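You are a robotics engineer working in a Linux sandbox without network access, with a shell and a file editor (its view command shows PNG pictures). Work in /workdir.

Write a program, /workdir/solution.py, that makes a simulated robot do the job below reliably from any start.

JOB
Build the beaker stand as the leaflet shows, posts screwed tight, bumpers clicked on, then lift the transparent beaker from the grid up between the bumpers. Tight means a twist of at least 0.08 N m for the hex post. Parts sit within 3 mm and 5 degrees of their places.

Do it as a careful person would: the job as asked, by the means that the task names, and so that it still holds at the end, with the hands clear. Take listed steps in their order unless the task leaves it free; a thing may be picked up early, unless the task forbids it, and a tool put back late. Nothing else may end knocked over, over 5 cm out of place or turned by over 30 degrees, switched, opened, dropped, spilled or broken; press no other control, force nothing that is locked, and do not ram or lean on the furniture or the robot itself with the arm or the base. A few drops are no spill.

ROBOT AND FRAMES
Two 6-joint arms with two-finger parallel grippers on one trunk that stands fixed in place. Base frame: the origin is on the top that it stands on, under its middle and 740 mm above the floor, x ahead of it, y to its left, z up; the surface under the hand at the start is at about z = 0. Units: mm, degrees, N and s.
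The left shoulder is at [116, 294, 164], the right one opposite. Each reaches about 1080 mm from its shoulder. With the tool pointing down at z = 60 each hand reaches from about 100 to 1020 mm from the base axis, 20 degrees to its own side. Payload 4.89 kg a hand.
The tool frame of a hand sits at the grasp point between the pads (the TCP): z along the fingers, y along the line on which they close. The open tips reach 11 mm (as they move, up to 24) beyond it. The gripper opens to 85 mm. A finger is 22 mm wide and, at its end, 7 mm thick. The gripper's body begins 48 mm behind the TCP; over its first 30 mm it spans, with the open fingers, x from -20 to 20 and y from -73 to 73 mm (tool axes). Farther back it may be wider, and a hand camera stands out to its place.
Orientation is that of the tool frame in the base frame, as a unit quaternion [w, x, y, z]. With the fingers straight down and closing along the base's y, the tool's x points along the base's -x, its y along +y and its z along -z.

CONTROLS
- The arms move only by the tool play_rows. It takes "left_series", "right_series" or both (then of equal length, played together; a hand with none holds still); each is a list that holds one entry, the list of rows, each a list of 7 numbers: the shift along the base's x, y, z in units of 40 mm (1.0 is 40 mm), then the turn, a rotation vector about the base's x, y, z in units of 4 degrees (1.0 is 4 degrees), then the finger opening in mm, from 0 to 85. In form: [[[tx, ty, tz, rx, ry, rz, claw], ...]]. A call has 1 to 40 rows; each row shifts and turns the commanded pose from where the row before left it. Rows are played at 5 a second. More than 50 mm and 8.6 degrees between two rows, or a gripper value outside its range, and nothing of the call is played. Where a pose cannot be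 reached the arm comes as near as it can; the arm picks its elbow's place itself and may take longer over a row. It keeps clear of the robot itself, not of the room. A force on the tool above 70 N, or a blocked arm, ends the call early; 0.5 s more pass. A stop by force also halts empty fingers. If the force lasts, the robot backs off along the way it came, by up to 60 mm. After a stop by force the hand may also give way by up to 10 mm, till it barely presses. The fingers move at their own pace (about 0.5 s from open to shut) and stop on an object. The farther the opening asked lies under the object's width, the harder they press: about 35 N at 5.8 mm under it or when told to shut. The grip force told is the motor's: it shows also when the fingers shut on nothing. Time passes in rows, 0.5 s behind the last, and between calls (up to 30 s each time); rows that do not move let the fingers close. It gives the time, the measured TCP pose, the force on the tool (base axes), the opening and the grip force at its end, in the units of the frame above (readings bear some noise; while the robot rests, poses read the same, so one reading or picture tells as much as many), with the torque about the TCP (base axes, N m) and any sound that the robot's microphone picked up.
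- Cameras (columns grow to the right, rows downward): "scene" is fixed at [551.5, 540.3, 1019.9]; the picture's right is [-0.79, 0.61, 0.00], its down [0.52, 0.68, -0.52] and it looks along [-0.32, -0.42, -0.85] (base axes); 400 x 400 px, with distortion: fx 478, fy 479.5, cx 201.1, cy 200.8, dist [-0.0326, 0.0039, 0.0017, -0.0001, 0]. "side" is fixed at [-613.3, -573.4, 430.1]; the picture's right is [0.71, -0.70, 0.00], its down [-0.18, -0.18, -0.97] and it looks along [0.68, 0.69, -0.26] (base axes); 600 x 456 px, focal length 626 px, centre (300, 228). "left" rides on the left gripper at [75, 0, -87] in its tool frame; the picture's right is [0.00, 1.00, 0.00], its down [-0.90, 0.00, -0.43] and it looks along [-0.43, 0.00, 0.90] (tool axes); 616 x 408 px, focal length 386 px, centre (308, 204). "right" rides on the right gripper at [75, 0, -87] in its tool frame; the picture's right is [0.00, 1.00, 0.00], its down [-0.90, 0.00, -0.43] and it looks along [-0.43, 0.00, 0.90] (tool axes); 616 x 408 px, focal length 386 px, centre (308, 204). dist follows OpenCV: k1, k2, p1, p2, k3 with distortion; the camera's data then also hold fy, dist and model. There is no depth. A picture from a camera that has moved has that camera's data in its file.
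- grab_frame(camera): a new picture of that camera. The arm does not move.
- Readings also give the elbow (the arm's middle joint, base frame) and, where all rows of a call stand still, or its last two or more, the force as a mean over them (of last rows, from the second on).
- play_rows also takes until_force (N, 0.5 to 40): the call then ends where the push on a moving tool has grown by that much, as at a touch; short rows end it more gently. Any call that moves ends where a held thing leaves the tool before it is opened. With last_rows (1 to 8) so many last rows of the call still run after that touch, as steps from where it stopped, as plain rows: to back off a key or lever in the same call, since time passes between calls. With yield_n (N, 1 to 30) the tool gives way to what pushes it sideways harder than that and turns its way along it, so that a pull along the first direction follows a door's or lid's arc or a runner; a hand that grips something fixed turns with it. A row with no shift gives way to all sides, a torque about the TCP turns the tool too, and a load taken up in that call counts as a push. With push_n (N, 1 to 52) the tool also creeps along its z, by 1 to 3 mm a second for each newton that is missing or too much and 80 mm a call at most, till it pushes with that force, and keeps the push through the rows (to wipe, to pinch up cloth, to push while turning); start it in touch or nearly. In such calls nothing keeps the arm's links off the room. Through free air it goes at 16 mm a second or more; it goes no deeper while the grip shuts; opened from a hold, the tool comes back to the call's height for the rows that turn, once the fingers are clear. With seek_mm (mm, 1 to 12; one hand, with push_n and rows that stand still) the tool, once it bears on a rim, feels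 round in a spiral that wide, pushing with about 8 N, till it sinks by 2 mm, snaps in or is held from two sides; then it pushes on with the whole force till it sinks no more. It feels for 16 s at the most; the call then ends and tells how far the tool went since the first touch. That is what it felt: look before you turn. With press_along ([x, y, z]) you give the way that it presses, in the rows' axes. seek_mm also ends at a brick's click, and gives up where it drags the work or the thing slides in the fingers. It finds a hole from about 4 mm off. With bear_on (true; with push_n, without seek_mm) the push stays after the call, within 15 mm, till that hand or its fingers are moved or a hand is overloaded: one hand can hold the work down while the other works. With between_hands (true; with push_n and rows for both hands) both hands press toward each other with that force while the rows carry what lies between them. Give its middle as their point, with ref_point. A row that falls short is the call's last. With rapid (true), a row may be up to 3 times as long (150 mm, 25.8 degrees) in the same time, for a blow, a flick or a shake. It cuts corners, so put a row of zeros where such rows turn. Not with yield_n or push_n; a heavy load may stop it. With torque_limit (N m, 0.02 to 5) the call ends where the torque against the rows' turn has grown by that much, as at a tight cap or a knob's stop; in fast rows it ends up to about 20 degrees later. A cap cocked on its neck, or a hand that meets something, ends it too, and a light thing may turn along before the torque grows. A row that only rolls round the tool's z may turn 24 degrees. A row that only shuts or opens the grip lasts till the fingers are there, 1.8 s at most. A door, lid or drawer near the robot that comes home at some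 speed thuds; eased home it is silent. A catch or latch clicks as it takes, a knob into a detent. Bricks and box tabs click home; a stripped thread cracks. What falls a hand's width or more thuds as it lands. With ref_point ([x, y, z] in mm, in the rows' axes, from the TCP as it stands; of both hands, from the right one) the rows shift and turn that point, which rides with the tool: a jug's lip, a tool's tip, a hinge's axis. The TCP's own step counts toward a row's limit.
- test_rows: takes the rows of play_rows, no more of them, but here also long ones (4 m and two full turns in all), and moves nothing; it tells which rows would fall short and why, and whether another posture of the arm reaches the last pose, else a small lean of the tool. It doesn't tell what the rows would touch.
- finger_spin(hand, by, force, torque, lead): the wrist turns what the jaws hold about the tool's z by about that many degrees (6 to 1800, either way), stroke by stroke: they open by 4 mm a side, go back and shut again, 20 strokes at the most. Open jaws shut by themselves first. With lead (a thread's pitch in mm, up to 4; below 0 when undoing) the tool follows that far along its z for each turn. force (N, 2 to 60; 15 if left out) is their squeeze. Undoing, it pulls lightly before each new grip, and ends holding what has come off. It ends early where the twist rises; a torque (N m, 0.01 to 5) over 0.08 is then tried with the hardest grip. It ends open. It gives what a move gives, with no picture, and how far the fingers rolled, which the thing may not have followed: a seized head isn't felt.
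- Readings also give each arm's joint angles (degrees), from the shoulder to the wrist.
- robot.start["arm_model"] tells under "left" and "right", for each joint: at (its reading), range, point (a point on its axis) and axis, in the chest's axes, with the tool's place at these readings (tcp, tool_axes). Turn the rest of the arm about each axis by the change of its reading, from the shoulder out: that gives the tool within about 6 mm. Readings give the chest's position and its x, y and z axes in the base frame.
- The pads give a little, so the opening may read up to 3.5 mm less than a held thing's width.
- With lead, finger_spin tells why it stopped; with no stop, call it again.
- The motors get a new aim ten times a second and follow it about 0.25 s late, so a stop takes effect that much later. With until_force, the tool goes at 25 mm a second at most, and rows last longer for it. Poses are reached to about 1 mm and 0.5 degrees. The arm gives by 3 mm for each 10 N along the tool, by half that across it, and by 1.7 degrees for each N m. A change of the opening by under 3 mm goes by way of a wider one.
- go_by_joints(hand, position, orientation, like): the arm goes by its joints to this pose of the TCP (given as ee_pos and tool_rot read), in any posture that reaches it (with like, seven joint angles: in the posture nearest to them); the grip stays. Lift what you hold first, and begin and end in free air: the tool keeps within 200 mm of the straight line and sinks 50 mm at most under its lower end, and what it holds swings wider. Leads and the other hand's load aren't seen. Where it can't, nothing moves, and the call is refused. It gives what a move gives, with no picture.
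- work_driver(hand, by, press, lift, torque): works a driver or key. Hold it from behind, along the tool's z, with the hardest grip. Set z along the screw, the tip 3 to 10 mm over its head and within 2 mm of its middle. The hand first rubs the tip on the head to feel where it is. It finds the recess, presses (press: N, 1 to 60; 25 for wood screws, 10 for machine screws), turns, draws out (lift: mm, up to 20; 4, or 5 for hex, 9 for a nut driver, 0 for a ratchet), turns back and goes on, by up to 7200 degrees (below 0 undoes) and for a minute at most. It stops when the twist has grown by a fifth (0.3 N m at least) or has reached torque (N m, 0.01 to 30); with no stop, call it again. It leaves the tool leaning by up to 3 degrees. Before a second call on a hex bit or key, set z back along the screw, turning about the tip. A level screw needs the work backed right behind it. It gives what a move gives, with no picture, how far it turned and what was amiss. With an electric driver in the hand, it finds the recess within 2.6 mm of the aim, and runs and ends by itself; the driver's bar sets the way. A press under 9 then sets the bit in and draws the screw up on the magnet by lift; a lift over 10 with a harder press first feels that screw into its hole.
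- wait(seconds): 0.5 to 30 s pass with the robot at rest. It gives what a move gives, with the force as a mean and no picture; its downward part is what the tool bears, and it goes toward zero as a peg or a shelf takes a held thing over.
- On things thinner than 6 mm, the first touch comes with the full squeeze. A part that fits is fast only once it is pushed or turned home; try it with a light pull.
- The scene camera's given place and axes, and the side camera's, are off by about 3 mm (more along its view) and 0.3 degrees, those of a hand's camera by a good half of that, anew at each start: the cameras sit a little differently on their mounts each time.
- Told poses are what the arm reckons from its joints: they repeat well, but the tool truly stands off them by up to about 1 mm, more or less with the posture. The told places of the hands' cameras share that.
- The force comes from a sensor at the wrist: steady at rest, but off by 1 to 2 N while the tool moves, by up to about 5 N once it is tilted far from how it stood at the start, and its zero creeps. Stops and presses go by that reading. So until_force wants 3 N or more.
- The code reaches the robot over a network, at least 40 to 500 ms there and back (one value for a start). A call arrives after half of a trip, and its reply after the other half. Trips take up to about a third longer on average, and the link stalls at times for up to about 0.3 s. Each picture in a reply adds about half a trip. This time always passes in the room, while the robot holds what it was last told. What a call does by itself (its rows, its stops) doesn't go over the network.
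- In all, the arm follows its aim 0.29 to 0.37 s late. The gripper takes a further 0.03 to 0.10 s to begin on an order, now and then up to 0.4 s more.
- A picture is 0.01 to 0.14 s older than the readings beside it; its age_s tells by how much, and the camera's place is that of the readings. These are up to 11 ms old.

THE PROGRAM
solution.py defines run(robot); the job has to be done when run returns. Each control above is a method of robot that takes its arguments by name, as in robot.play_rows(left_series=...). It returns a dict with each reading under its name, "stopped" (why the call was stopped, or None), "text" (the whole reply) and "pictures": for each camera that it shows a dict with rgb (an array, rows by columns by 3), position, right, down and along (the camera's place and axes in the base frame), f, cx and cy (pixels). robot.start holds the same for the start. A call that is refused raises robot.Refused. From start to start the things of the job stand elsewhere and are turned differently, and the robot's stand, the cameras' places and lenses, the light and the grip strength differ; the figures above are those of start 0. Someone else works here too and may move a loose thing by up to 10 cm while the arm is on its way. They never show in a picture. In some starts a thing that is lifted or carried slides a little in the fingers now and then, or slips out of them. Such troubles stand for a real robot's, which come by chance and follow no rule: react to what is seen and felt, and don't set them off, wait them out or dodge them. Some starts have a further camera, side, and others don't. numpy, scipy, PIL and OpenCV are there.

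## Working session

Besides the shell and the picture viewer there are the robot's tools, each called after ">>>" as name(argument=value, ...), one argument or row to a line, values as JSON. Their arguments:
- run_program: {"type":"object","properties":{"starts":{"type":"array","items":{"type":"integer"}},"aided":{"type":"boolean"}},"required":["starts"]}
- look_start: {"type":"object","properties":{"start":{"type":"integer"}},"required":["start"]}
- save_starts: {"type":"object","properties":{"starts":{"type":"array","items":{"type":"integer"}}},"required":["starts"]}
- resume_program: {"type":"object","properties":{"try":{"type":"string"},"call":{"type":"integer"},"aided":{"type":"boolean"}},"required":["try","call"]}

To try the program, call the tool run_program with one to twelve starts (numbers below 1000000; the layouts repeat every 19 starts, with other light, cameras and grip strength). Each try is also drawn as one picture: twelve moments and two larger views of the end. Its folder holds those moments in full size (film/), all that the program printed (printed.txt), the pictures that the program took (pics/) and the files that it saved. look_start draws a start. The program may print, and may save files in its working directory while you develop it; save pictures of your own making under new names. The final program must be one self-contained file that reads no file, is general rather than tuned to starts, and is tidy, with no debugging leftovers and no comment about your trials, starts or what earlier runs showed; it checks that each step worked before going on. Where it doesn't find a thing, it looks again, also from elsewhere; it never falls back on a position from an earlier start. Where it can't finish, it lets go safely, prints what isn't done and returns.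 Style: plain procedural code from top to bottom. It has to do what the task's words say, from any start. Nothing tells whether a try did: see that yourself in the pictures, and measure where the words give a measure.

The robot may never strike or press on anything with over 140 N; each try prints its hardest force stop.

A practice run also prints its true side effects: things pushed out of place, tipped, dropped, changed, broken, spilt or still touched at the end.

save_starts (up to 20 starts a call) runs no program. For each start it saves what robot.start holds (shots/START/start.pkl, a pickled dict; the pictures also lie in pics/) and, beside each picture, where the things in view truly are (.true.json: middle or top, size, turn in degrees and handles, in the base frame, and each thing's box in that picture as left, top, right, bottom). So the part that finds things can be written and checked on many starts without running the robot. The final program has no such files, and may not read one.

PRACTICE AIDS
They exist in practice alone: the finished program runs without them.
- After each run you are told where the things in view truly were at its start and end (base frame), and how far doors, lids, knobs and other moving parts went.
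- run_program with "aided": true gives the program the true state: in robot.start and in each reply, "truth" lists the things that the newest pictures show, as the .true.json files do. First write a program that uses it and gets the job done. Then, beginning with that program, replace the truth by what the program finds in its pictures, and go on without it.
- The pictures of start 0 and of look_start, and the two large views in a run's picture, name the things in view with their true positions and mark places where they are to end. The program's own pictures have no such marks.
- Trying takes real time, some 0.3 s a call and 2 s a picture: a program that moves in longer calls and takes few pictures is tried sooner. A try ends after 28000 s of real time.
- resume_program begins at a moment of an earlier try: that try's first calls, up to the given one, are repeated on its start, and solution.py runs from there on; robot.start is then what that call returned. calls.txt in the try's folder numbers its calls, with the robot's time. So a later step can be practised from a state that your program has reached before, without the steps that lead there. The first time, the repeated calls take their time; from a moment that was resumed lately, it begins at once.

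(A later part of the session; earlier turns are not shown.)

>>> run_program(
  starts=[9,4,25,29,12,14,16,17],
  aided=true,
)

```text
start 9: the program ran to its end; ended at 1484 s after 698 calls; force stops 0; side effects: none; picture: runs/025_start9/film.png
truly, at the start (base frame, mm): brass spacer middle [454.0, 185.0, 35.0], turned 140.0 degrees; brass spacer middle [58.0, -67.0, 35.0], turned -78.0 degrees; brass spacer middle [404.0, -26.0, 35.0], turned 103.0 degrees; brass spacer middle [411.0, 96.0, 35.0], turned 172.0 degrees; plain deck middle [199.0, 212.0, 24.0], turned -17.0 degrees; pinned deck middle [343.0, -453.0, 20.0], turned 89.0 degrees; small transparent beaker middle [253.0, -273.0, 72.0], turned 35.0 degrees; hex post middle [186.0, 45.0, 44.0], turned -90.0 degrees; hex post middle [235.0, 75.0, 44.0], turned 107.0 degrees; hex post middle [296.0, 45.0, 44.0], turned -90.0 degrees; hex post middle [366.0, 89.0, 44.0], turned 48.0 degrees; guide bumper middle [160.0, -43.0, 11.0], turned -99.0 degrees; guide bumper middle [135.0, -110.0, 11.0], turned 171.0 degrees; guide bumper middle [154.0, -185.0, 11.0], turned -102.0 degrees; guide bumper middle [99.0, -220.0, 11.0], turned -90.0 degrees; leaflet middle [550.0, -91.0, 133.0], turned -94.0 degrees
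truly, at the end (base frame, mm): brass spacer middle [217.0, -50.0, 110.0], turned 20.0 degrees; brass spacer middle [319.0, -49.0, 110.0], turned -63.0 degrees; brass spacer middle [319.0, -151.0, 110.0], turned -2.0 degrees; brass spacer middle [217.0, -151.0, 110.0], turned 156.0 degrees; plain deck middle [267.0, -101.0, 82.0], turned -90.0 degrees; pinned deck middle [268.0, -99.0, 145.0], turned -90.0 degrees; small transparent beaker middle [254.0, -113.0, 180.0], turned 46.0 degrees; hex post middle [319.0, -49.0, 51.0], turned -150.0 degrees; hex post middle [217.0, -151.0, 51.0], turned 91.0 degrees; hex post middle [319.0, -151.0, 51.0], turned -90.0 degrees; hex post middle [217.0, -49.0, 51.0], turned -29.0 degrees; guide bumper middle [311.0, -99.0, 151.0], turned -83.0 degrees; guide bumper middle [268.0, -57.0, 151.0], turned 171.0 degrees; guide bumper middle [268.0, -142.0, 151.0], turned -41.0 degrees; guide bumper middle [226.0, -99.0, 151.0], turned -165.0 degrees; tape measure middle [588.0, -520.0, 33.0], turned -65.0 degrees
  91. ] t0 y35 s0.29
[665] stock cpu152 beaker [ 268.5 -261.8   92.9] t0 y35 s0.28
[666]   test: right hand would fall short: row 6, 7 (row 6: the arm would meet the robot's body; short by 18.0 mm and 0.0 degrees; no clear posture reaches the last
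[667]   test: right hand would fall short: row 6, 7 (row 6: the arm would meet the robot's body; short by 20.0 mm and 0.0 degrees; no clear posture reaches the last
[671]   resighted grasp beaker [ 268.2 -261.8   92.9] t0 y35 s0.20 moved [-0.3  0.   0. ]
[673]   hold right [ 214.1 -299.6   87.5] lean [-3.9  5.5] yaw 35 beaker [-72.1   0.1  46.5] ax [0.117, -0.001, -0.993] w17.6
[674]   seat [0. 0.]
[680]    ['lower'] r [221.1, -147.3, 195.6] F [-0.1, -0.1, 0.8] o 17.6 ['stopped in row 40 (right hand): the force on the tool changed by as mu']
[680]   seated right [ 221.1 -147.3  195.6] lean [-4.5  4.6] yaw 45 off [-0.1 -0.2  2.3] False nudge [0. 0. 0.]
[682]   verify
[696]   resighted verify beaker [267.4 -99.1 198.6] t0 y46 s0.29 moved [-0.8  0.3  0.7]
The stand is built and the beaker stands on it.
cpu 153 pictures 119 calls 698 rss 1001

start 4: the program ran to its end; ended at 1415 s after 671 calls; force stops 0; side effects: none; picture: runs/025_start4/film.png
truly, at the start (base frame, mm): brass spacer middle [217.0, 151.0, 35.0], turned 129.0 degrees; brass spacer middle [541.0, 378.0, 35.0], turned 70.0 degrees; brass spacer middle [535.0, 128.0, 35.0], turned 139.0 degrees; brass spacer middle [501.0, 21.0, 35.0], turned -58.0 degrees; plain deck middle [326.0, 507.0, 20.0], turned -128.0 degrees; pinned deck middle [405.0, -289.0, 20.0], turned -96.0 degrees; small transparent beaker middle [360.0, -69.0, 72.0], turned 34.0 degrees; hex post middle [267.0, 233.0, 44.0], turned -5.0 degrees; hex post middle [340.0, 245.0, 44.0], turned -90.0 degrees; hex post middle [395.0, 245.0, 44.0], turned -90.0 degrees; hex post middle [450.0, 245.0, 44.0], turned -90.0 degrees; guide bumper middle [176.0, 167.0, 11.0], turned -98.0 degrees; guide bumper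 middle [275.0, 50.0, 11.0], turned -68.0 degrees; guide bumper middle [236.0, 31.0, 11.0], turned -120.0 degrees; guide bumper middle [180.0, 37.0, 11.0], turned -120.0 degrees; parts bin middle [648.0, 560.0, 63.0], turned -86.0 degrees
truly, at the end (base frame, mm): brass spacer middle [419.0, 151.0, 110.0], turned 115.0 degrees; brass spacer middle [318.0, 151.0, 110.0], turned 100.0 degrees; brass spacer middle [317.0, 49.0, 110.0], turned 139.0 degrees; brass spacer middle [419.0, 49.0, 110.0], turned -29.0 degrees; plain deck middle [368.0, 99.0, 82.0], turned 90.0 degrees; pinned deck middle [369.0, 100.0, 145.0], turned 90.0 degrees; small transparent beaker middle [355.0, 87.0, 180.0], turned 45.0 degrees; hex post middle [419.0, 151.0, 51.0], turned 30.0 degrees; hex post middle [419.0, 49.0, 51.0], turned -150.0 degrees; hex post middle [317.0, 49.0, 51.0], turned -149.0 degrees; hex post middle [317.0, 151.0, 51.0], turned -89.0 degrees; guide bumper middle [369.0, 58.0, 151.0], turned -82.0 degrees; guide bumper middle [326.0, 100.0, 151.0], turned -158.0 degrees; guide bumper middle [411.0, 100.0, 151.0], turned -126.0 degrees; guide bumper middle [369.0, 143.0, 151.0], turned -90.0 degrees; kitchen roll middle [698.0, -670.0, 115.0], turned -90.0 degrees
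00.  149.9] t0 y15 s0.50 moved [ 1.5  0.4 -0.9]
[626]   resighted verify bumper [369.1 142.6 149.2] t0 y30 s0.51 moved [ 0.8  1.1 -1.7]
[626]   resighted verify bumper [369.1  57.2 149.5] t0 y14 s0.49 moved [ 0.8 -0.5 -1.3]
[626]   resighted verify bumper [326.3  99.8 149.4] t0 y-31 s0.53 moved [-0.1  0.2 -1.4]
[626] FETCH t1334 beaker [375.1 -58.9  90.8] t0 y35 s0.31
[640] stock cpu128 beaker [375.  -59.4  91.9] t0 y34 s0.27
[644]   resighted grasp beaker [375.3 -59.4  91.9] t0 y34 s0.26 moved [0.3 0.1 0. ]
[646]   hold right [320.8 -96.6  85.7] lean [-0.4  0. ] yaw 34 beaker [-66.    0.9  53.6] ax [0.004, -0.005, -1.0] w17.5
[647]   seat [0. 0.]
[653]    ['lower'] r [321.5, 53.0, 194.3] F [1.0, 0.3, -0.4] o 17.3 ['stopped in row 40 (right hand): the force on the tool changed by as mu']
[653]   seated right [321.5  53.  194.3] lean [-0.6 -0. ] yaw 45 off [-0.1 -0.5  1.4] False nudge [0. 0. 0.]
[655]   verify
[669]   resighted verify beaker [367.9  99.7 198.7] t0 y45 s0.34 moved [-0.4  0.1  0.2]
The stand is built and the beaker stands on it.
cpu 128 pictures 125 calls 671 rss 1049

start 25: the program ran to its end; ended at 1763 s after 760 calls; force stops 0; side effects: none; picture: runs/025_start25/film.png
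truly, at the start (base frame, mm): brass spacer middle [461.0, 32.0, 35.0], turned 145.0 degrees; brass spacer middle [481.0, -104.0, 35.0], turned 6.0 degrees; brass spacer middle [447.0, 207.0, 9.0], turned 2.0 degrees; brass spacer middle [301.0, 56.0, 35.0], turned -8.0 degrees; plain deck middle [242.0, 275.0, 18.0], turned 118.0 degrees; pinned deck middle [417.0, -450.0, 20.0], turned -38.0 degrees; small transparent beaker middle [353.0, -223.0, 72.0], turned 35.0 degrees; hex post middle [286.0, 95.0, 44.0], turned -90.0 degrees; hex post middle [341.0, 95.0, 44.0], turned -90.0 degrees; hex post middle [396.0, 95.0, 44.0], turned -90.0 degrees; hex post middle [451.0, 95.0, 44.0], turned -90.0 degrees; guide bumper middle [224.0, -8.0, 11.0], turned 92.0 degrees; guide bumper middle [242.0, -57.0, 11.0], turned -104.0 degrees; guide bumper middle [224.0, -171.0, 11.0], turned 100.0 degrees; guide bumper middle [233.0, -119.0, 11.0], turned -139.0 degrees; tape measure middle [688.0, -470.0, 33.0], turned -65.0 degrees
truly, at the end (base frame, mm): brass spacer middle [419.0, -101.0, 110.0], turned 85.0 degrees; brass spacer middle [317.0, -101.0, 110.0], turned 97.0 degrees; brass spacer middle [317.0, 1.0, 110.0], turned -38.0 degrees; brass spacer middle [419.0, 1.0, 110.0], turned 38.0 degrees; plain deck middle [368.0, -50.0, 82.0], turned 90.0 degrees; pinned deck middle [368.0, -50.0, 145.0], turned 90.0 degrees; small transparent beaker middle [355.0, -63.0, 180.0], turned 45.0 degrees; hex post middle [317.0, 1.0, 51.0], turned -90.0 degrees; hex post middle [317.0, -101.0, 51.0], turned -150.0 degrees; hex post middle [419.0, -101.0, 51.0], turned -149.0 degrees; hex post middle [419.0, 1.0, 51.0], turned -30.0 degrees; guide bumper middle [368.0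, -7.0, 151.0], turned 93.0 degrees; guide bumper middle [411.0, -50.0, 151.0], turned -119.0 degrees; guide bumper middle [326.0, -50.0, 151.0], turned 85.0 degrees; guide bumper middle [368.0, -92.0, 151.0], turned -154.0 degrees; parts bin middle [648.0, 410.0, 63.0], turned -86.0 degrees
hted verify bumper [368.  -92.6 149.3] t0 y-16 s0.47 moved [ 0.4 -0.3 -1.1]
[651]   resighted verify bumper [325.2 -50.3 149.8] t0 y-15 s0.55 moved [-0.3  0.1 -0.6]
[651] SURVEY ()
[715] stock cpu161 beaker [ 323.8 -190.2   70.5] t0 y94 s0.18
[715] stock cpu167 beaker [ 367.2 -212.7   90.9] t0 y35 s0.29
[715] FETCH t1663 beaker [ 367.2 -212.7   90.9] t0 y35 s0.29
[729] stock cpu168 beaker [ 367.2 -212.5   91.7] t0 y35 s0.29
[733]   resighted grasp beaker [ 367.5 -211.9   91.7] t0 y35 s0.23 moved [0.3 0.6 0. ]
[735]   hold right [ 313.7 -250.3   86.9] lean [0.1 0.1] yaw 35 beaker [-65.9  -0.   55.1] ax [0.001, 0.003, -1.0] w17.3
[736]   seat [0. 0.]
[742]    ['lower'] r [321.0, -97.4, 194.7] F [0.3, 0.3, 0.9] o 17.3 ['stopped in row 40 (right hand): the force on the tool changed by as mu']
[742]   seated right [321.  -97.4 194.7] lean [ 0.4 -0.1] yaw 46 off [-0.2  0.3  1.3] False nudge [0. 0. 0.]
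[744]   verify
[758]   resighted verify beaker [367.4 -50.2 198.6] t0 y45 s0.30 moved [-0.   0.2  0.5]
The stand is built and the beaker stands on it.
cpu 169 pictures 146 calls 760 rss 951

start 29: the program ran to its end; ended at 1399 s after 652 calls; force stops 0; side effects: none; picture: runs/025_start29/film.png
truly, at the start (base frame, mm): brass spacer middle [514.0, 111.0, 35.0], turned 66.0 degrees; brass spacer middle [498.0, -61.0, 35.0], turned -129.0 degrees; brass spacer middle [515.0, 313.0, 35.0], turned -81.0 degrees; brass spacer middle [524.0, 72.0, 35.0], turned -6.0 degrees; plain deck middle [276.0, 334.0, 20.0], turned 85.0 degrees; pinned deck middle [353.0, -362.0, 24.0], turned -73.0 degrees; small transparent beaker middle [361.0, -176.0, 72.0], turned 34.0 degrees; hex post middle [286.0, 145.0, 44.0], turned -90.0 degrees; hex post middle [341.0, 145.0, 44.0], turned -90.0 degrees; hex post middle [396.0, 145.0, 44.0], turned -90.0 degrees; hex post middle [451.0, 145.0, 44.0], turned -90.0 degrees; guide bumper middle [163.0, 33.0, 11.0], turned 74.0 degrees; guide bumper middle [259.0, 43.0, 11.0], turned -67.0 degrees; guide bumper middle [201.0, -115.0, 11.0], turned 83.0 degrees; guide bumper middle [266.0, -225.0, 11.0], turned -98.0 degrees; tape measure middle [688.0, -420.0, 33.0], turned -65.0 degrees
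truly, at the end (base frame, mm): brass spacer middle [317.0, -51.0, 110.0], turned 35.0 degrees; brass spacer middle [418.0, -51.0, 110.0], turned -99.0 degrees; brass spacer middle [317.0, 51.0, 110.0], turned -51.0 degrees; brass spacer middle [419.0, 51.0, 110.0], turned 24.0 degrees; plain deck middle [368.0, -1.0, 82.0], turned -90.0 degrees; pinned deck middle [368.0, 0.0, 145.0], turned 90.0 degrees; small transparent beaker middle [355.0, -13.0, 180.0], turned 46.0 degrees; hex post middle [317.0, 51.0, 51.0], turned -90.0 degrees; hex post middle [419.0, -51.0, 51.0], turned -150.0 degrees; hex post middle [419.0, 51.0, 51.0], turned -150.0 degrees; hex post middle [317.0, -51.0, 51.0], turned -150.0 degrees; guide bumper middle [368.0, -42.0, 151.0], turned 88.0 degrees; guide bumper middle [411.0, 0.0, 151.0], turned -112.0 degrees; guide bumper middle [368.0, 43.0, 151.0], turned 83.0 degrees; guide bumper middle [326.0, 0.0, 151.0], turned -173.0 degrees; parts bin middle [648.0, 460.0, 63.0], turned -86.0 degrees
45 s0.49 moved [ 0.9  0.1 -0.9]
[607]   resighted verify bumper [368.8  43.3 149.6] t0 y-2 s0.48 moved [ 0.4  0.8 -1. ]
[607]   resighted verify bumper [368.5 -41.9 149.4] t0 y14 s0.48 moved [ 0.2 -0.5 -1.1]
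[607]   resighted verify bumper [326.2   0.8 149.9] t0 y-76 s0.53 moved [-0.3  0.2 -0.7]
[607] FETCH t1318 beaker [ 375.9 -165.7   91.6] t0 y35 s0.29
[621] stock cpu124 beaker [ 376.5 -165.5   91.9] t0 y34 s0.27
[625]   resighted grasp beaker [ 377.  -166.1   91.9] t0 y34 s0.18 moved [ 0.5 -0.6  0. ]
[627]   hold right [ 321.9 -203.1   86.1] lean [-0.2 -0.2] yaw 34 beaker [-66.3   0.5  54.3] ax [-0.001, -0.004, -1.0] w17.2
[628]   seat [0. 0.]
[634]    ['lower'] r [321.0, -46.7, 194.2] F [0.3, 0.4, 0.5] o 17.2 ['stopped in row 40 (right hand): the force on the tool changed by as mu']
[634]   seated right [321.  -46.7 194.2] lean [-0.2 -0.4] yaw 45 off [-0.1  0.1  1.4] False nudge [0. 0. 0.]
[636]   verify
[650]   resighted verify beaker [367.5   0.9 198.7] t0 y46 s0.33 moved [-0.8  0.4  0.4]
The stand is built and the beaker stands on it.
cpu 125 pictures 122 calls 652 rss 1018

start 12: the program ran to its end; ended at 1693 s after 870 calls; force stops 0; side effects: none; picture: runs/025_start12/film.png
truly, at the start (base frame, mm): brass spacer middle [315.0, 200.0, 41.0], turned 35.0 degrees; brass spacer middle [248.0, 43.0, 35.0], turned -167.0 degrees; brass spacer middle [511.0, 222.0, 35.0], turned -141.0 degrees; brass spacer middle [564.0, 205.0, 35.0], turned -130.0 degrees; plain deck middle [287.0, 350.0, 22.0], turned -22.0 degrees; pinned deck middle [318.0, -404.0, 19.0], turned 72.0 degrees; small transparent beaker middle [353.0, -173.0, 72.0], turned 35.0 degrees; hex post middle [286.0, 145.0, 44.0], turned -90.0 degrees; hex post middle [341.0, 145.0, 44.0], turned -90.0 degrees; hex post middle [396.0, 145.0, 44.0], turned -90.0 degrees; hex post middle [451.0, 145.0, 44.0], turned -90.0 degrees; guide bumper middle [129.0, 15.0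, 11.0], turned -50.0 degrees; guide bumper middle [173.0, -12.0, 11.0], turned -78.0 degrees; guide bumper middle [276.0, 2.0, 11.0], turned -19.0 degrees; guide bumper middle [211.0, -138.0, 11.0], turned 53.0 degrees; leaflet middle [652.0, -77.0, 133.0], turned -95.0 degrees
truly, at the end (base frame, mm): brass spacer middle [419.0, 51.0, 110.0], turned 5.0 degrees; brass spacer middle [419.0, -51.0, 110.0], turned 73.0 degrees; brass spacer middle [317.0, -51.0, 110.0], turned -171.0 degrees; brass spacer middle [317.0, 51.0, 110.0], turned 145.0 degrees; plain deck middle [369.0, 0.0, 82.0], turned -90.0 degrees; pinned deck middle [369.0, 0.0, 145.0], turned -90.0 degrees; small transparent beaker middle [354.0, -13.0, 180.0], turned 45.0 degrees; hex post middle [317.0, 51.0, 51.0], turned 150.0 degrees; hex post middle [419.0, 51.0, 51.0], turned -150.0 degrees; hex post middle [419.0, -51.0, 51.0], turned -165.0 degrees; hex post middle [317.0, -51.0, 51.0], turned -150.0 degrees; guide bumper middle [326.0, 0.0, 151.0], turned -36.0 degrees; guide bumper middle [411.0, 0.0, 151.0], turned -34.0 degrees; guide bumper middle [369.0, -43.0, 151.0], turned -79.0 degrees; guide bumper middle [369.0, 42.0, 151.0], turned 54.0 degrees; parts bin middle [648.0, 460.0, 63.0], turned -86.0 degrees
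9] t0 y46 s0.52 moved [ 1.3 -0.4 -1.1]
[825]   resighted verify bumper [368.1  42.5 148.5] t0 y-1 s0.53 moved [ 0.4  0.3 -1.6]
[825]   resighted verify bumper [368.  -42.6 148.6] t0 y0 s0.49 moved [ 0.6 -1.  -1.4]
[825]   resighted verify bumper [325.5  -0.1 148.9] t0 y13 s0.54 moved [-0.3 -0.5 -1.1]
[825] FETCH t1613 beaker [ 368.  -161.5   91.3] t0 y35 s0.28
[839] stock cpu177 beaker [ 367.9 -161.5   92.3] t0 y35 s0.28
[843]   resighted grasp beaker [ 368.1 -161.9   92.3] t0 y35 s0.19 moved [ 0.2 -0.4  0. ]
[845]   hold right [ 313.9 -199.5   87.1] lean [0.2 0.1] yaw 35 beaker [-65.9  -0.3  54.8] ax [-0.001, 0.004, -1.0] w17.2
[846]   seat [0. 0.]
[852]    ['lower'] r [321.0, -46.0, 195.3] F [0.3, -1.0, 1.0] o 17.2 ['stopped in row 40 (right hand): the force on the tool changed by as mu']
[852]   seated right [321.  -46.  195.3] lean [0.1 0. ] yaw 45 off [-0.4  0.2  1.6] False nudge [0. 0. 0.]
[854]   verify
[868]   resighted verify beaker [367.1   0.5 198.8] t0 y44 s0.31 moved [-0.5  0.2  1. ]
The stand is built and the beaker stands on it.
cpu 177 pictures 168 calls 870 rss 957

start 14: the program ran to its end; ended at 1375 s after 643 calls; force stops 0; side effects: none; picture: runs/025_start14/film.png
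truly, at the start (base frame, mm): brass spacer middle [363.0, 186.0, 41.0], turned -168.0 degrees; brass spacer middle [224.0, 231.0, 35.0], turned -118.0 degrees; brass spacer middle [460.0, 43.0, 35.0], turned 127.0 degrees; brass spacer middle [522.0, 67.0, 35.0], turned 139.0 degrees; plain deck middle [251.0, 344.0, 18.0], turned -80.0 degrees; pinned deck middle [342.0, -367.0, 23.0], turned 5.0 degrees; small transparent beaker middle [353.0, -173.0, 72.0], turned 35.0 degrees; hex post middle [285.0, 145.0, 44.0], turned -90.0 degrees; hex post middle [340.0, 145.0, 44.0], turned -90.0 degrees; hex post middle [395.0, 145.0, 44.0], turned -90.0 degrees; hex post middle [450.0, 145.0, 44.0], turned -90.0 degrees; guide bumper middle [262.0, 16.0, 11.0], turned -73.0 degrees; guide bumper middle [187.0, -43.0, 11.0], turned -56.0 degrees; guide bumper middle [206.0, -125.0, 11.0], turned 93.0 degrees; guide bumper middle [197.0, -83.0, 11.0], turned -109.0 degrees; parts bin middle [648.0, 460.0, 63.0], turned -86.0 degrees
truly, at the end (base frame, mm): brass spacer middle [317.0, -50.0, 110.0], turned 163.0 degrees; brass spacer middle [317.0, 51.0, 110.0], turned -62.0 degrees; brass spacer middle [419.0, -50.0, 110.0], turned 82.0 degrees; brass spacer middle [419.0, 51.0, 110.0], turned 124.0 degrees; plain deck middle [368.0, 0.0, 82.0], turned -90.0 degrees; pinned deck middle [368.0, 0.0, 145.0], turned 90.0 degrees; small transparent beaker middle [355.0, -13.0, 180.0], turned 45.0 degrees; hex post middle [317.0, 51.0, 51.0], turned -90.0 degrees; hex post middle [419.0, -51.0, 51.0], turned -149.0 degrees; hex post middle [317.0, -51.0, 51.0], turned -24.0 degrees; hex post middle [419.0, 51.0, 51.0], turned -89.0 degrees; guide bumper middle [411.0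, 0.0, 151.0], turned -103.0 degrees; guide bumper middle [368.0, 43.0, 151.0], turned -86.0 degrees; guide bumper middle [326.0, 0.0, 151.0], turned 63.0 degrees; guide bumper middle [368.0, -42.0, 151.0], turned -166.0 degrees; parts bin middle [648.0, 460.0, 63.0], turned -86.0 degrees
7] t0 y-31 s0.52 moved [ 1.   0.  -0.7]
[598]   resighted verify bumper [368.9  42.6 149.5] t0 y-31 s0.50 moved [ 0.2  0.5 -0.9]
[598]   resighted verify bumper [369.4 -42.4 149.9] t0 y-45 s0.51 moved [ 0.4 -0.7 -0.5]
[598]   resighted verify bumper [326.5  -0.3 149.7] t0 y-30 s0.56 moved [-0.4 -0.3 -0.7]
[598] FETCH t1293 beaker [ 368.  -162.2   91.8] t0 y35 s0.31
[612] stock cpu132 beaker [ 367.6 -162.5   91.9] t0 y35 s0.29
[616]   resighted grasp beaker [ 368.  -162.6   91.9] t0 y35 s0.24 moved [ 0.4 -0.1  0. ]
[618]   hold right [ 313.5 -200.4   85.8] lean [ 0. -0.] yaw 35 beaker [-66.2  -0.1  53.9] ax [0.0, 0.0, -1.0] w17.3
[619]   seat [0. 0.]
[625]    ['lower'] r [320.9, -47.3, 194.0] F [-0.3, 0.1, -0.1] o 17.3 ['stopped in row 40 (right hand): the force on the tool changed by as mu']
[625]   seated right [320.9 -47.3 194. ] lean [ 0.3 -0. ] yaw 45 off [ 0.2 -0.2  1.2] False nudge [0. 0. 0.]
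[627]   verify
[641]   resighted verify beaker [368.8   0.2 198.5] t0 y46 s0.33 moved [0.1 0.  0.4]
The stand is built and the beaker stands on it.
cpu 132 pictures 121 calls 643 rss 989

start 16: the program ran to its end; ended at 1498 s after 674 calls; force stops 0; side effects: none; picture: runs/025_start16/film.png
truly, at the start (base frame, mm): brass spacer middle [119.0, 183.0, 35.0], turned -90.0 degrees; brass spacer middle [495.0, 98.0, 35.0], turned -47.0 degrees; brass spacer middle [200.0, 147.0, 35.0], turned -134.0 degrees; brass spacer middle [175.0, -80.0, 35.0], turned -67.0 degrees; plain deck middle [403.0, 301.0, 21.0], turned -52.0 degrees; pinned deck middle [420.0, -469.0, 22.0], turned 79.0 degrees; small transparent beaker middle [353.0, -273.0, 72.0], turned 35.0 degrees; hex post middle [286.0, 45.0, 44.0], turned -90.0 degrees; hex post middle [341.0, 45.0, 44.0], turned -90.0 degrees; hex post middle [387.0, 71.0, 44.0], turned -64.0 degrees; hex post middle [451.0, 45.0, 44.0], turned -90.0 degrees; guide bumper middle [269.0, -61.0, 11.0], turned -92.0 degrees; guide bumper middle [245.0, -98.0, 11.0], turned -72.0 degrees; guide bumper middle [203.0, -172.0, 11.0], turned 66.0 degrees; guide bumper middle [230.0, -246.0, 11.0], turned -96.0 degrees; leaflet middle [638.0, -197.0, 133.0], turned -88.0 degrees
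truly, at the end (base frame, mm): brass spacer middle [317.0, -49.0, 110.0], turned -180.0 degrees; brass spacer middle [419.0, -50.0, 110.0], turned -61.0 degrees; brass spacer middle [317.0, -151.0, 110.0], turned -134.0 degrees; brass spacer middle [419.0, -151.0, 110.0], turned -67.0 degrees; plain deck middle [368.0, -101.0, 82.0], turned -90.0 degrees; pinned deck middle [368.0, -100.0, 145.0], turned -90.0 degrees; small transparent beaker middle [356.0, -113.0, 180.0], turned 46.0 degrees; hex post middle [419.0, -151.0, 51.0], turned -151.0 degrees; hex post middle [317.0, -49.0, 51.0], turned -90.0 degrees; hex post middle [317.0, -151.0, 51.0], turned -150.0 degrees; guide bumper middle [326.0, -100.0, 151.0], turned -107.0 degrees; guide bumper middle [411.0, -101.0, 151.0], turned -88.0 degrees; guide bumper middle [369.0, -58.0, 151.0], turned 66.0 degrees; guide bumper middle [368.0, -143.0, 151.0], turned -111.0 degrees; parts bin middle [648.0, 360.0, 63.0], turned -86.0 degrees; tape measure middle [688.0, -520.0, 33.0], turned -65.0 degrees
y-16 s0.49 moved [ 0.8 -0.1 -0.6]
[629]   resighted verify bumper [368.9 -57.2 149.3] t0 y-1 s0.52 moved [ 0.5  0.7 -1.2]
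[629]   resighted verify bumper [ 368.3 -142.3  149.8] t0 y-15 s0.49 moved [-0.  -0.6 -0.7]
[629]   resighted verify bumper [326.  -99.6 149.8] t0 y45 s0.54 moved [-0.4  0.2 -0.7]
[629] FETCH t1412 beaker [ 368.3 -262.1   90.5] t0 y35 s0.34
[643] stock cpu123 beaker [ 368.6 -262.4   92.4] t0 y35 s0.30
[647]   resighted grasp beaker [ 368.4 -262.5   92.4] t0 y35 s0.26 moved [-0.2 -0.1  0. ]
[649]   hold right [ 314.5 -300.6   86.6] lean [-0.   0.1] yaw 35 beaker [-66.2   0.5  54.1] ax [0.002, 0.001, -1.0] w17.2
[650]   seat [0. 0.]
[656]    ['lower'] r [322.4, -146.9, 195.1] F [0.0, 0.7, 0.5] o 17.2 ['stopped in row 40 (right hand): the force on the tool changed by as mu']
[656]   seated right [ 322.4 -146.9  195.1] lean [-0.3  0. ] yaw 45 off [0.3 0.1 1.5] False nudge [0. 0. 0.]
[658]   verify
[672]   resighted verify beaker [369.  -99.2 198.5] t0 y46 s0.32 moved [0.6 0.6 0.3]
The stand is built and the beaker stands on it.
cpu 124 pictures 126 calls 674 rss 977

start 17: the program ran to its end; ended at 1690 s after 694 calls; force stops 0; side effects: none; picture: runs/025_start17/film.png
truly, at the start (base frame, mm): brass spacer middle [323.0, 181.0, 41.0], turned 163.0 degrees; brass spacer middle [478.0, -27.0, 35.0], turned 161.0 degrees; brass spacer middle [193.0, 249.0, 35.0], turned 113.0 degrees; brass spacer middle [152.0, 28.0, 35.0], turned -146.0 degrees; plain deck middle [390.0, 405.0, 20.0], turned -139.0 degrees; pinned deck middle [353.0, -403.0, 19.0], turned -9.0 degrees; small transparent beaker middle [356.0, -171.0, 72.0], turned 37.0 degrees; hex post middle [286.0, 145.0, 44.0], turned -90.0 degrees; hex post middle [341.0, 145.0, 44.0], turned -90.0 degrees; hex post middle [396.0, 145.0, 44.0], turned -90.0 degrees; hex post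 middle [451.0, 145.0, 44.0], turned -90.0 degrees; guide bumper middle [255.0, 60.0, 11.0], turned -18.0 degrees; guide bumper middle [238.0, -26.0, 11.0], turned -78.0 degrees; guide bumper middle [239.0, -175.0, 11.0], turned 13.0 degrees; guide bumper middle [246.0, -74.0, 11.0], turned -84.0 degrees; leaflet middle [664.0, -37.0, 133.0], turned -87.0 degrees
truly, at the end (base frame, mm): brass spacer middle [419.0, 51.0, 110.0], turned 134.0 degrees; brass spacer middle [418.0, -51.0, 110.0], turned -154.0 degrees; brass spacer middle [318.0, 51.0, 110.0], turned -7.0 degrees; brass spacer middle [318.0, -51.0, 110.0], turned -131.0 degrees; plain deck middle [368.0, -1.0, 82.0], turned 90.0 degrees; pinned deck middle [369.0, 0.0, 145.0], turned 90.0 degrees; small transparent beaker middle [355.0, -13.0, 180.0], turned 45.0 degrees; hex post middle [317.0, 51.0, 51.0], turned 150.0 degrees; hex post middle [419.0, -51.0, 51.0], turned -90.0 degrees; hex post middle [419.0, 51.0, 51.0], turned -150.0 degrees; hex post middle [317.0, -51.0, 51.0], turned -150.0 degrees; guide bumper middle [411.0, 0.0, 151.0], turned -18.0 degrees; guide bumper middle [369.0, 43.0, 151.0], turned -47.0 degrees; guide bumper middle [326.0, 0.0, 151.0], turned -2.0 degrees; guide bumper middle [368.0, -42.0, 151.0], turned -70.0 degrees; parts bin middle [648.0, 460.0, 63.0], turned -86.0 degrees
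 y-1 s0.51 moved [ 1.7 -0.  -1.4]
[649]   resighted verify bumper [369.   44.1 148.5] t0 y29 s0.51 moved [ 1.2  0.9 -2. ]
[649]   resighted verify bumper [368.4 -41.5 148.4] t0 y16 s0.52 moved [ 0.7 -0.8 -2.1]
[649]   resighted verify bumper [325.8   1.5 148.9] t0 y-14 s0.55 moved [-0.   0.2 -1.6]
[649] FETCH t1589 beaker [ 370.7 -158.6   90.8] t0 y38 s0.28
[663] stock cpu130 beaker [ 370.9 -159.7   91.9] t0 y38 s0.28
[667]   resighted grasp beaker [ 370.2 -160.6   91.9] t0 y38 s0.15 moved [-0.7 -0.9  0. ]
[669]   hold right [ 318.8 -200.    86.3] lean [-0.1  0.2] yaw 37 beaker [-65.5   0.1  54.2] ax [0.004, 0.001, -1.0] w17.2
[670]   seat [0. 0.]
[676]    ['lower'] r [321.8, -46.6, 194.6] F [0.3, -0.1, 0.3] o 17.2 ['stopped in row 40 (right hand): the force on the tool changed by as mu']
[676]   seated right [321.8 -46.6 194.6] lean [-0.   0.1] yaw 45 off [-0.3 -0.7  1.2] False nudge [0. 0. 0.]
[678]   verify
[692]   resighted verify beaker [367.8   1.  198.2] t0 y45 s0.33 moved [ 0.1 -0.3 -0.1]
The stand is built and the beaker stands on it.
cpu 131 pictures 122 calls 694 rss 919
```

```bash
cd /workdir && ls runs | tail -20 && grep -n Trying runs/025*/printed.txt | head -50
```

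```text
021_start0
022_start0
022_start18
023_start0
023_start1
023_start3
023_start4
023_start5
023_start7
023_start8
023_start9
024_start10
025_start12
025_start14
025_start16
025_start17
025_start25
025_start29
025_start4
025_start9
runs/025_start12/printed.txt:104:Trying again: the spacer slipped out of the fingers
runs/025_start25/printed.txt:93:Trying again: the fingers did not shut on the spacer
```

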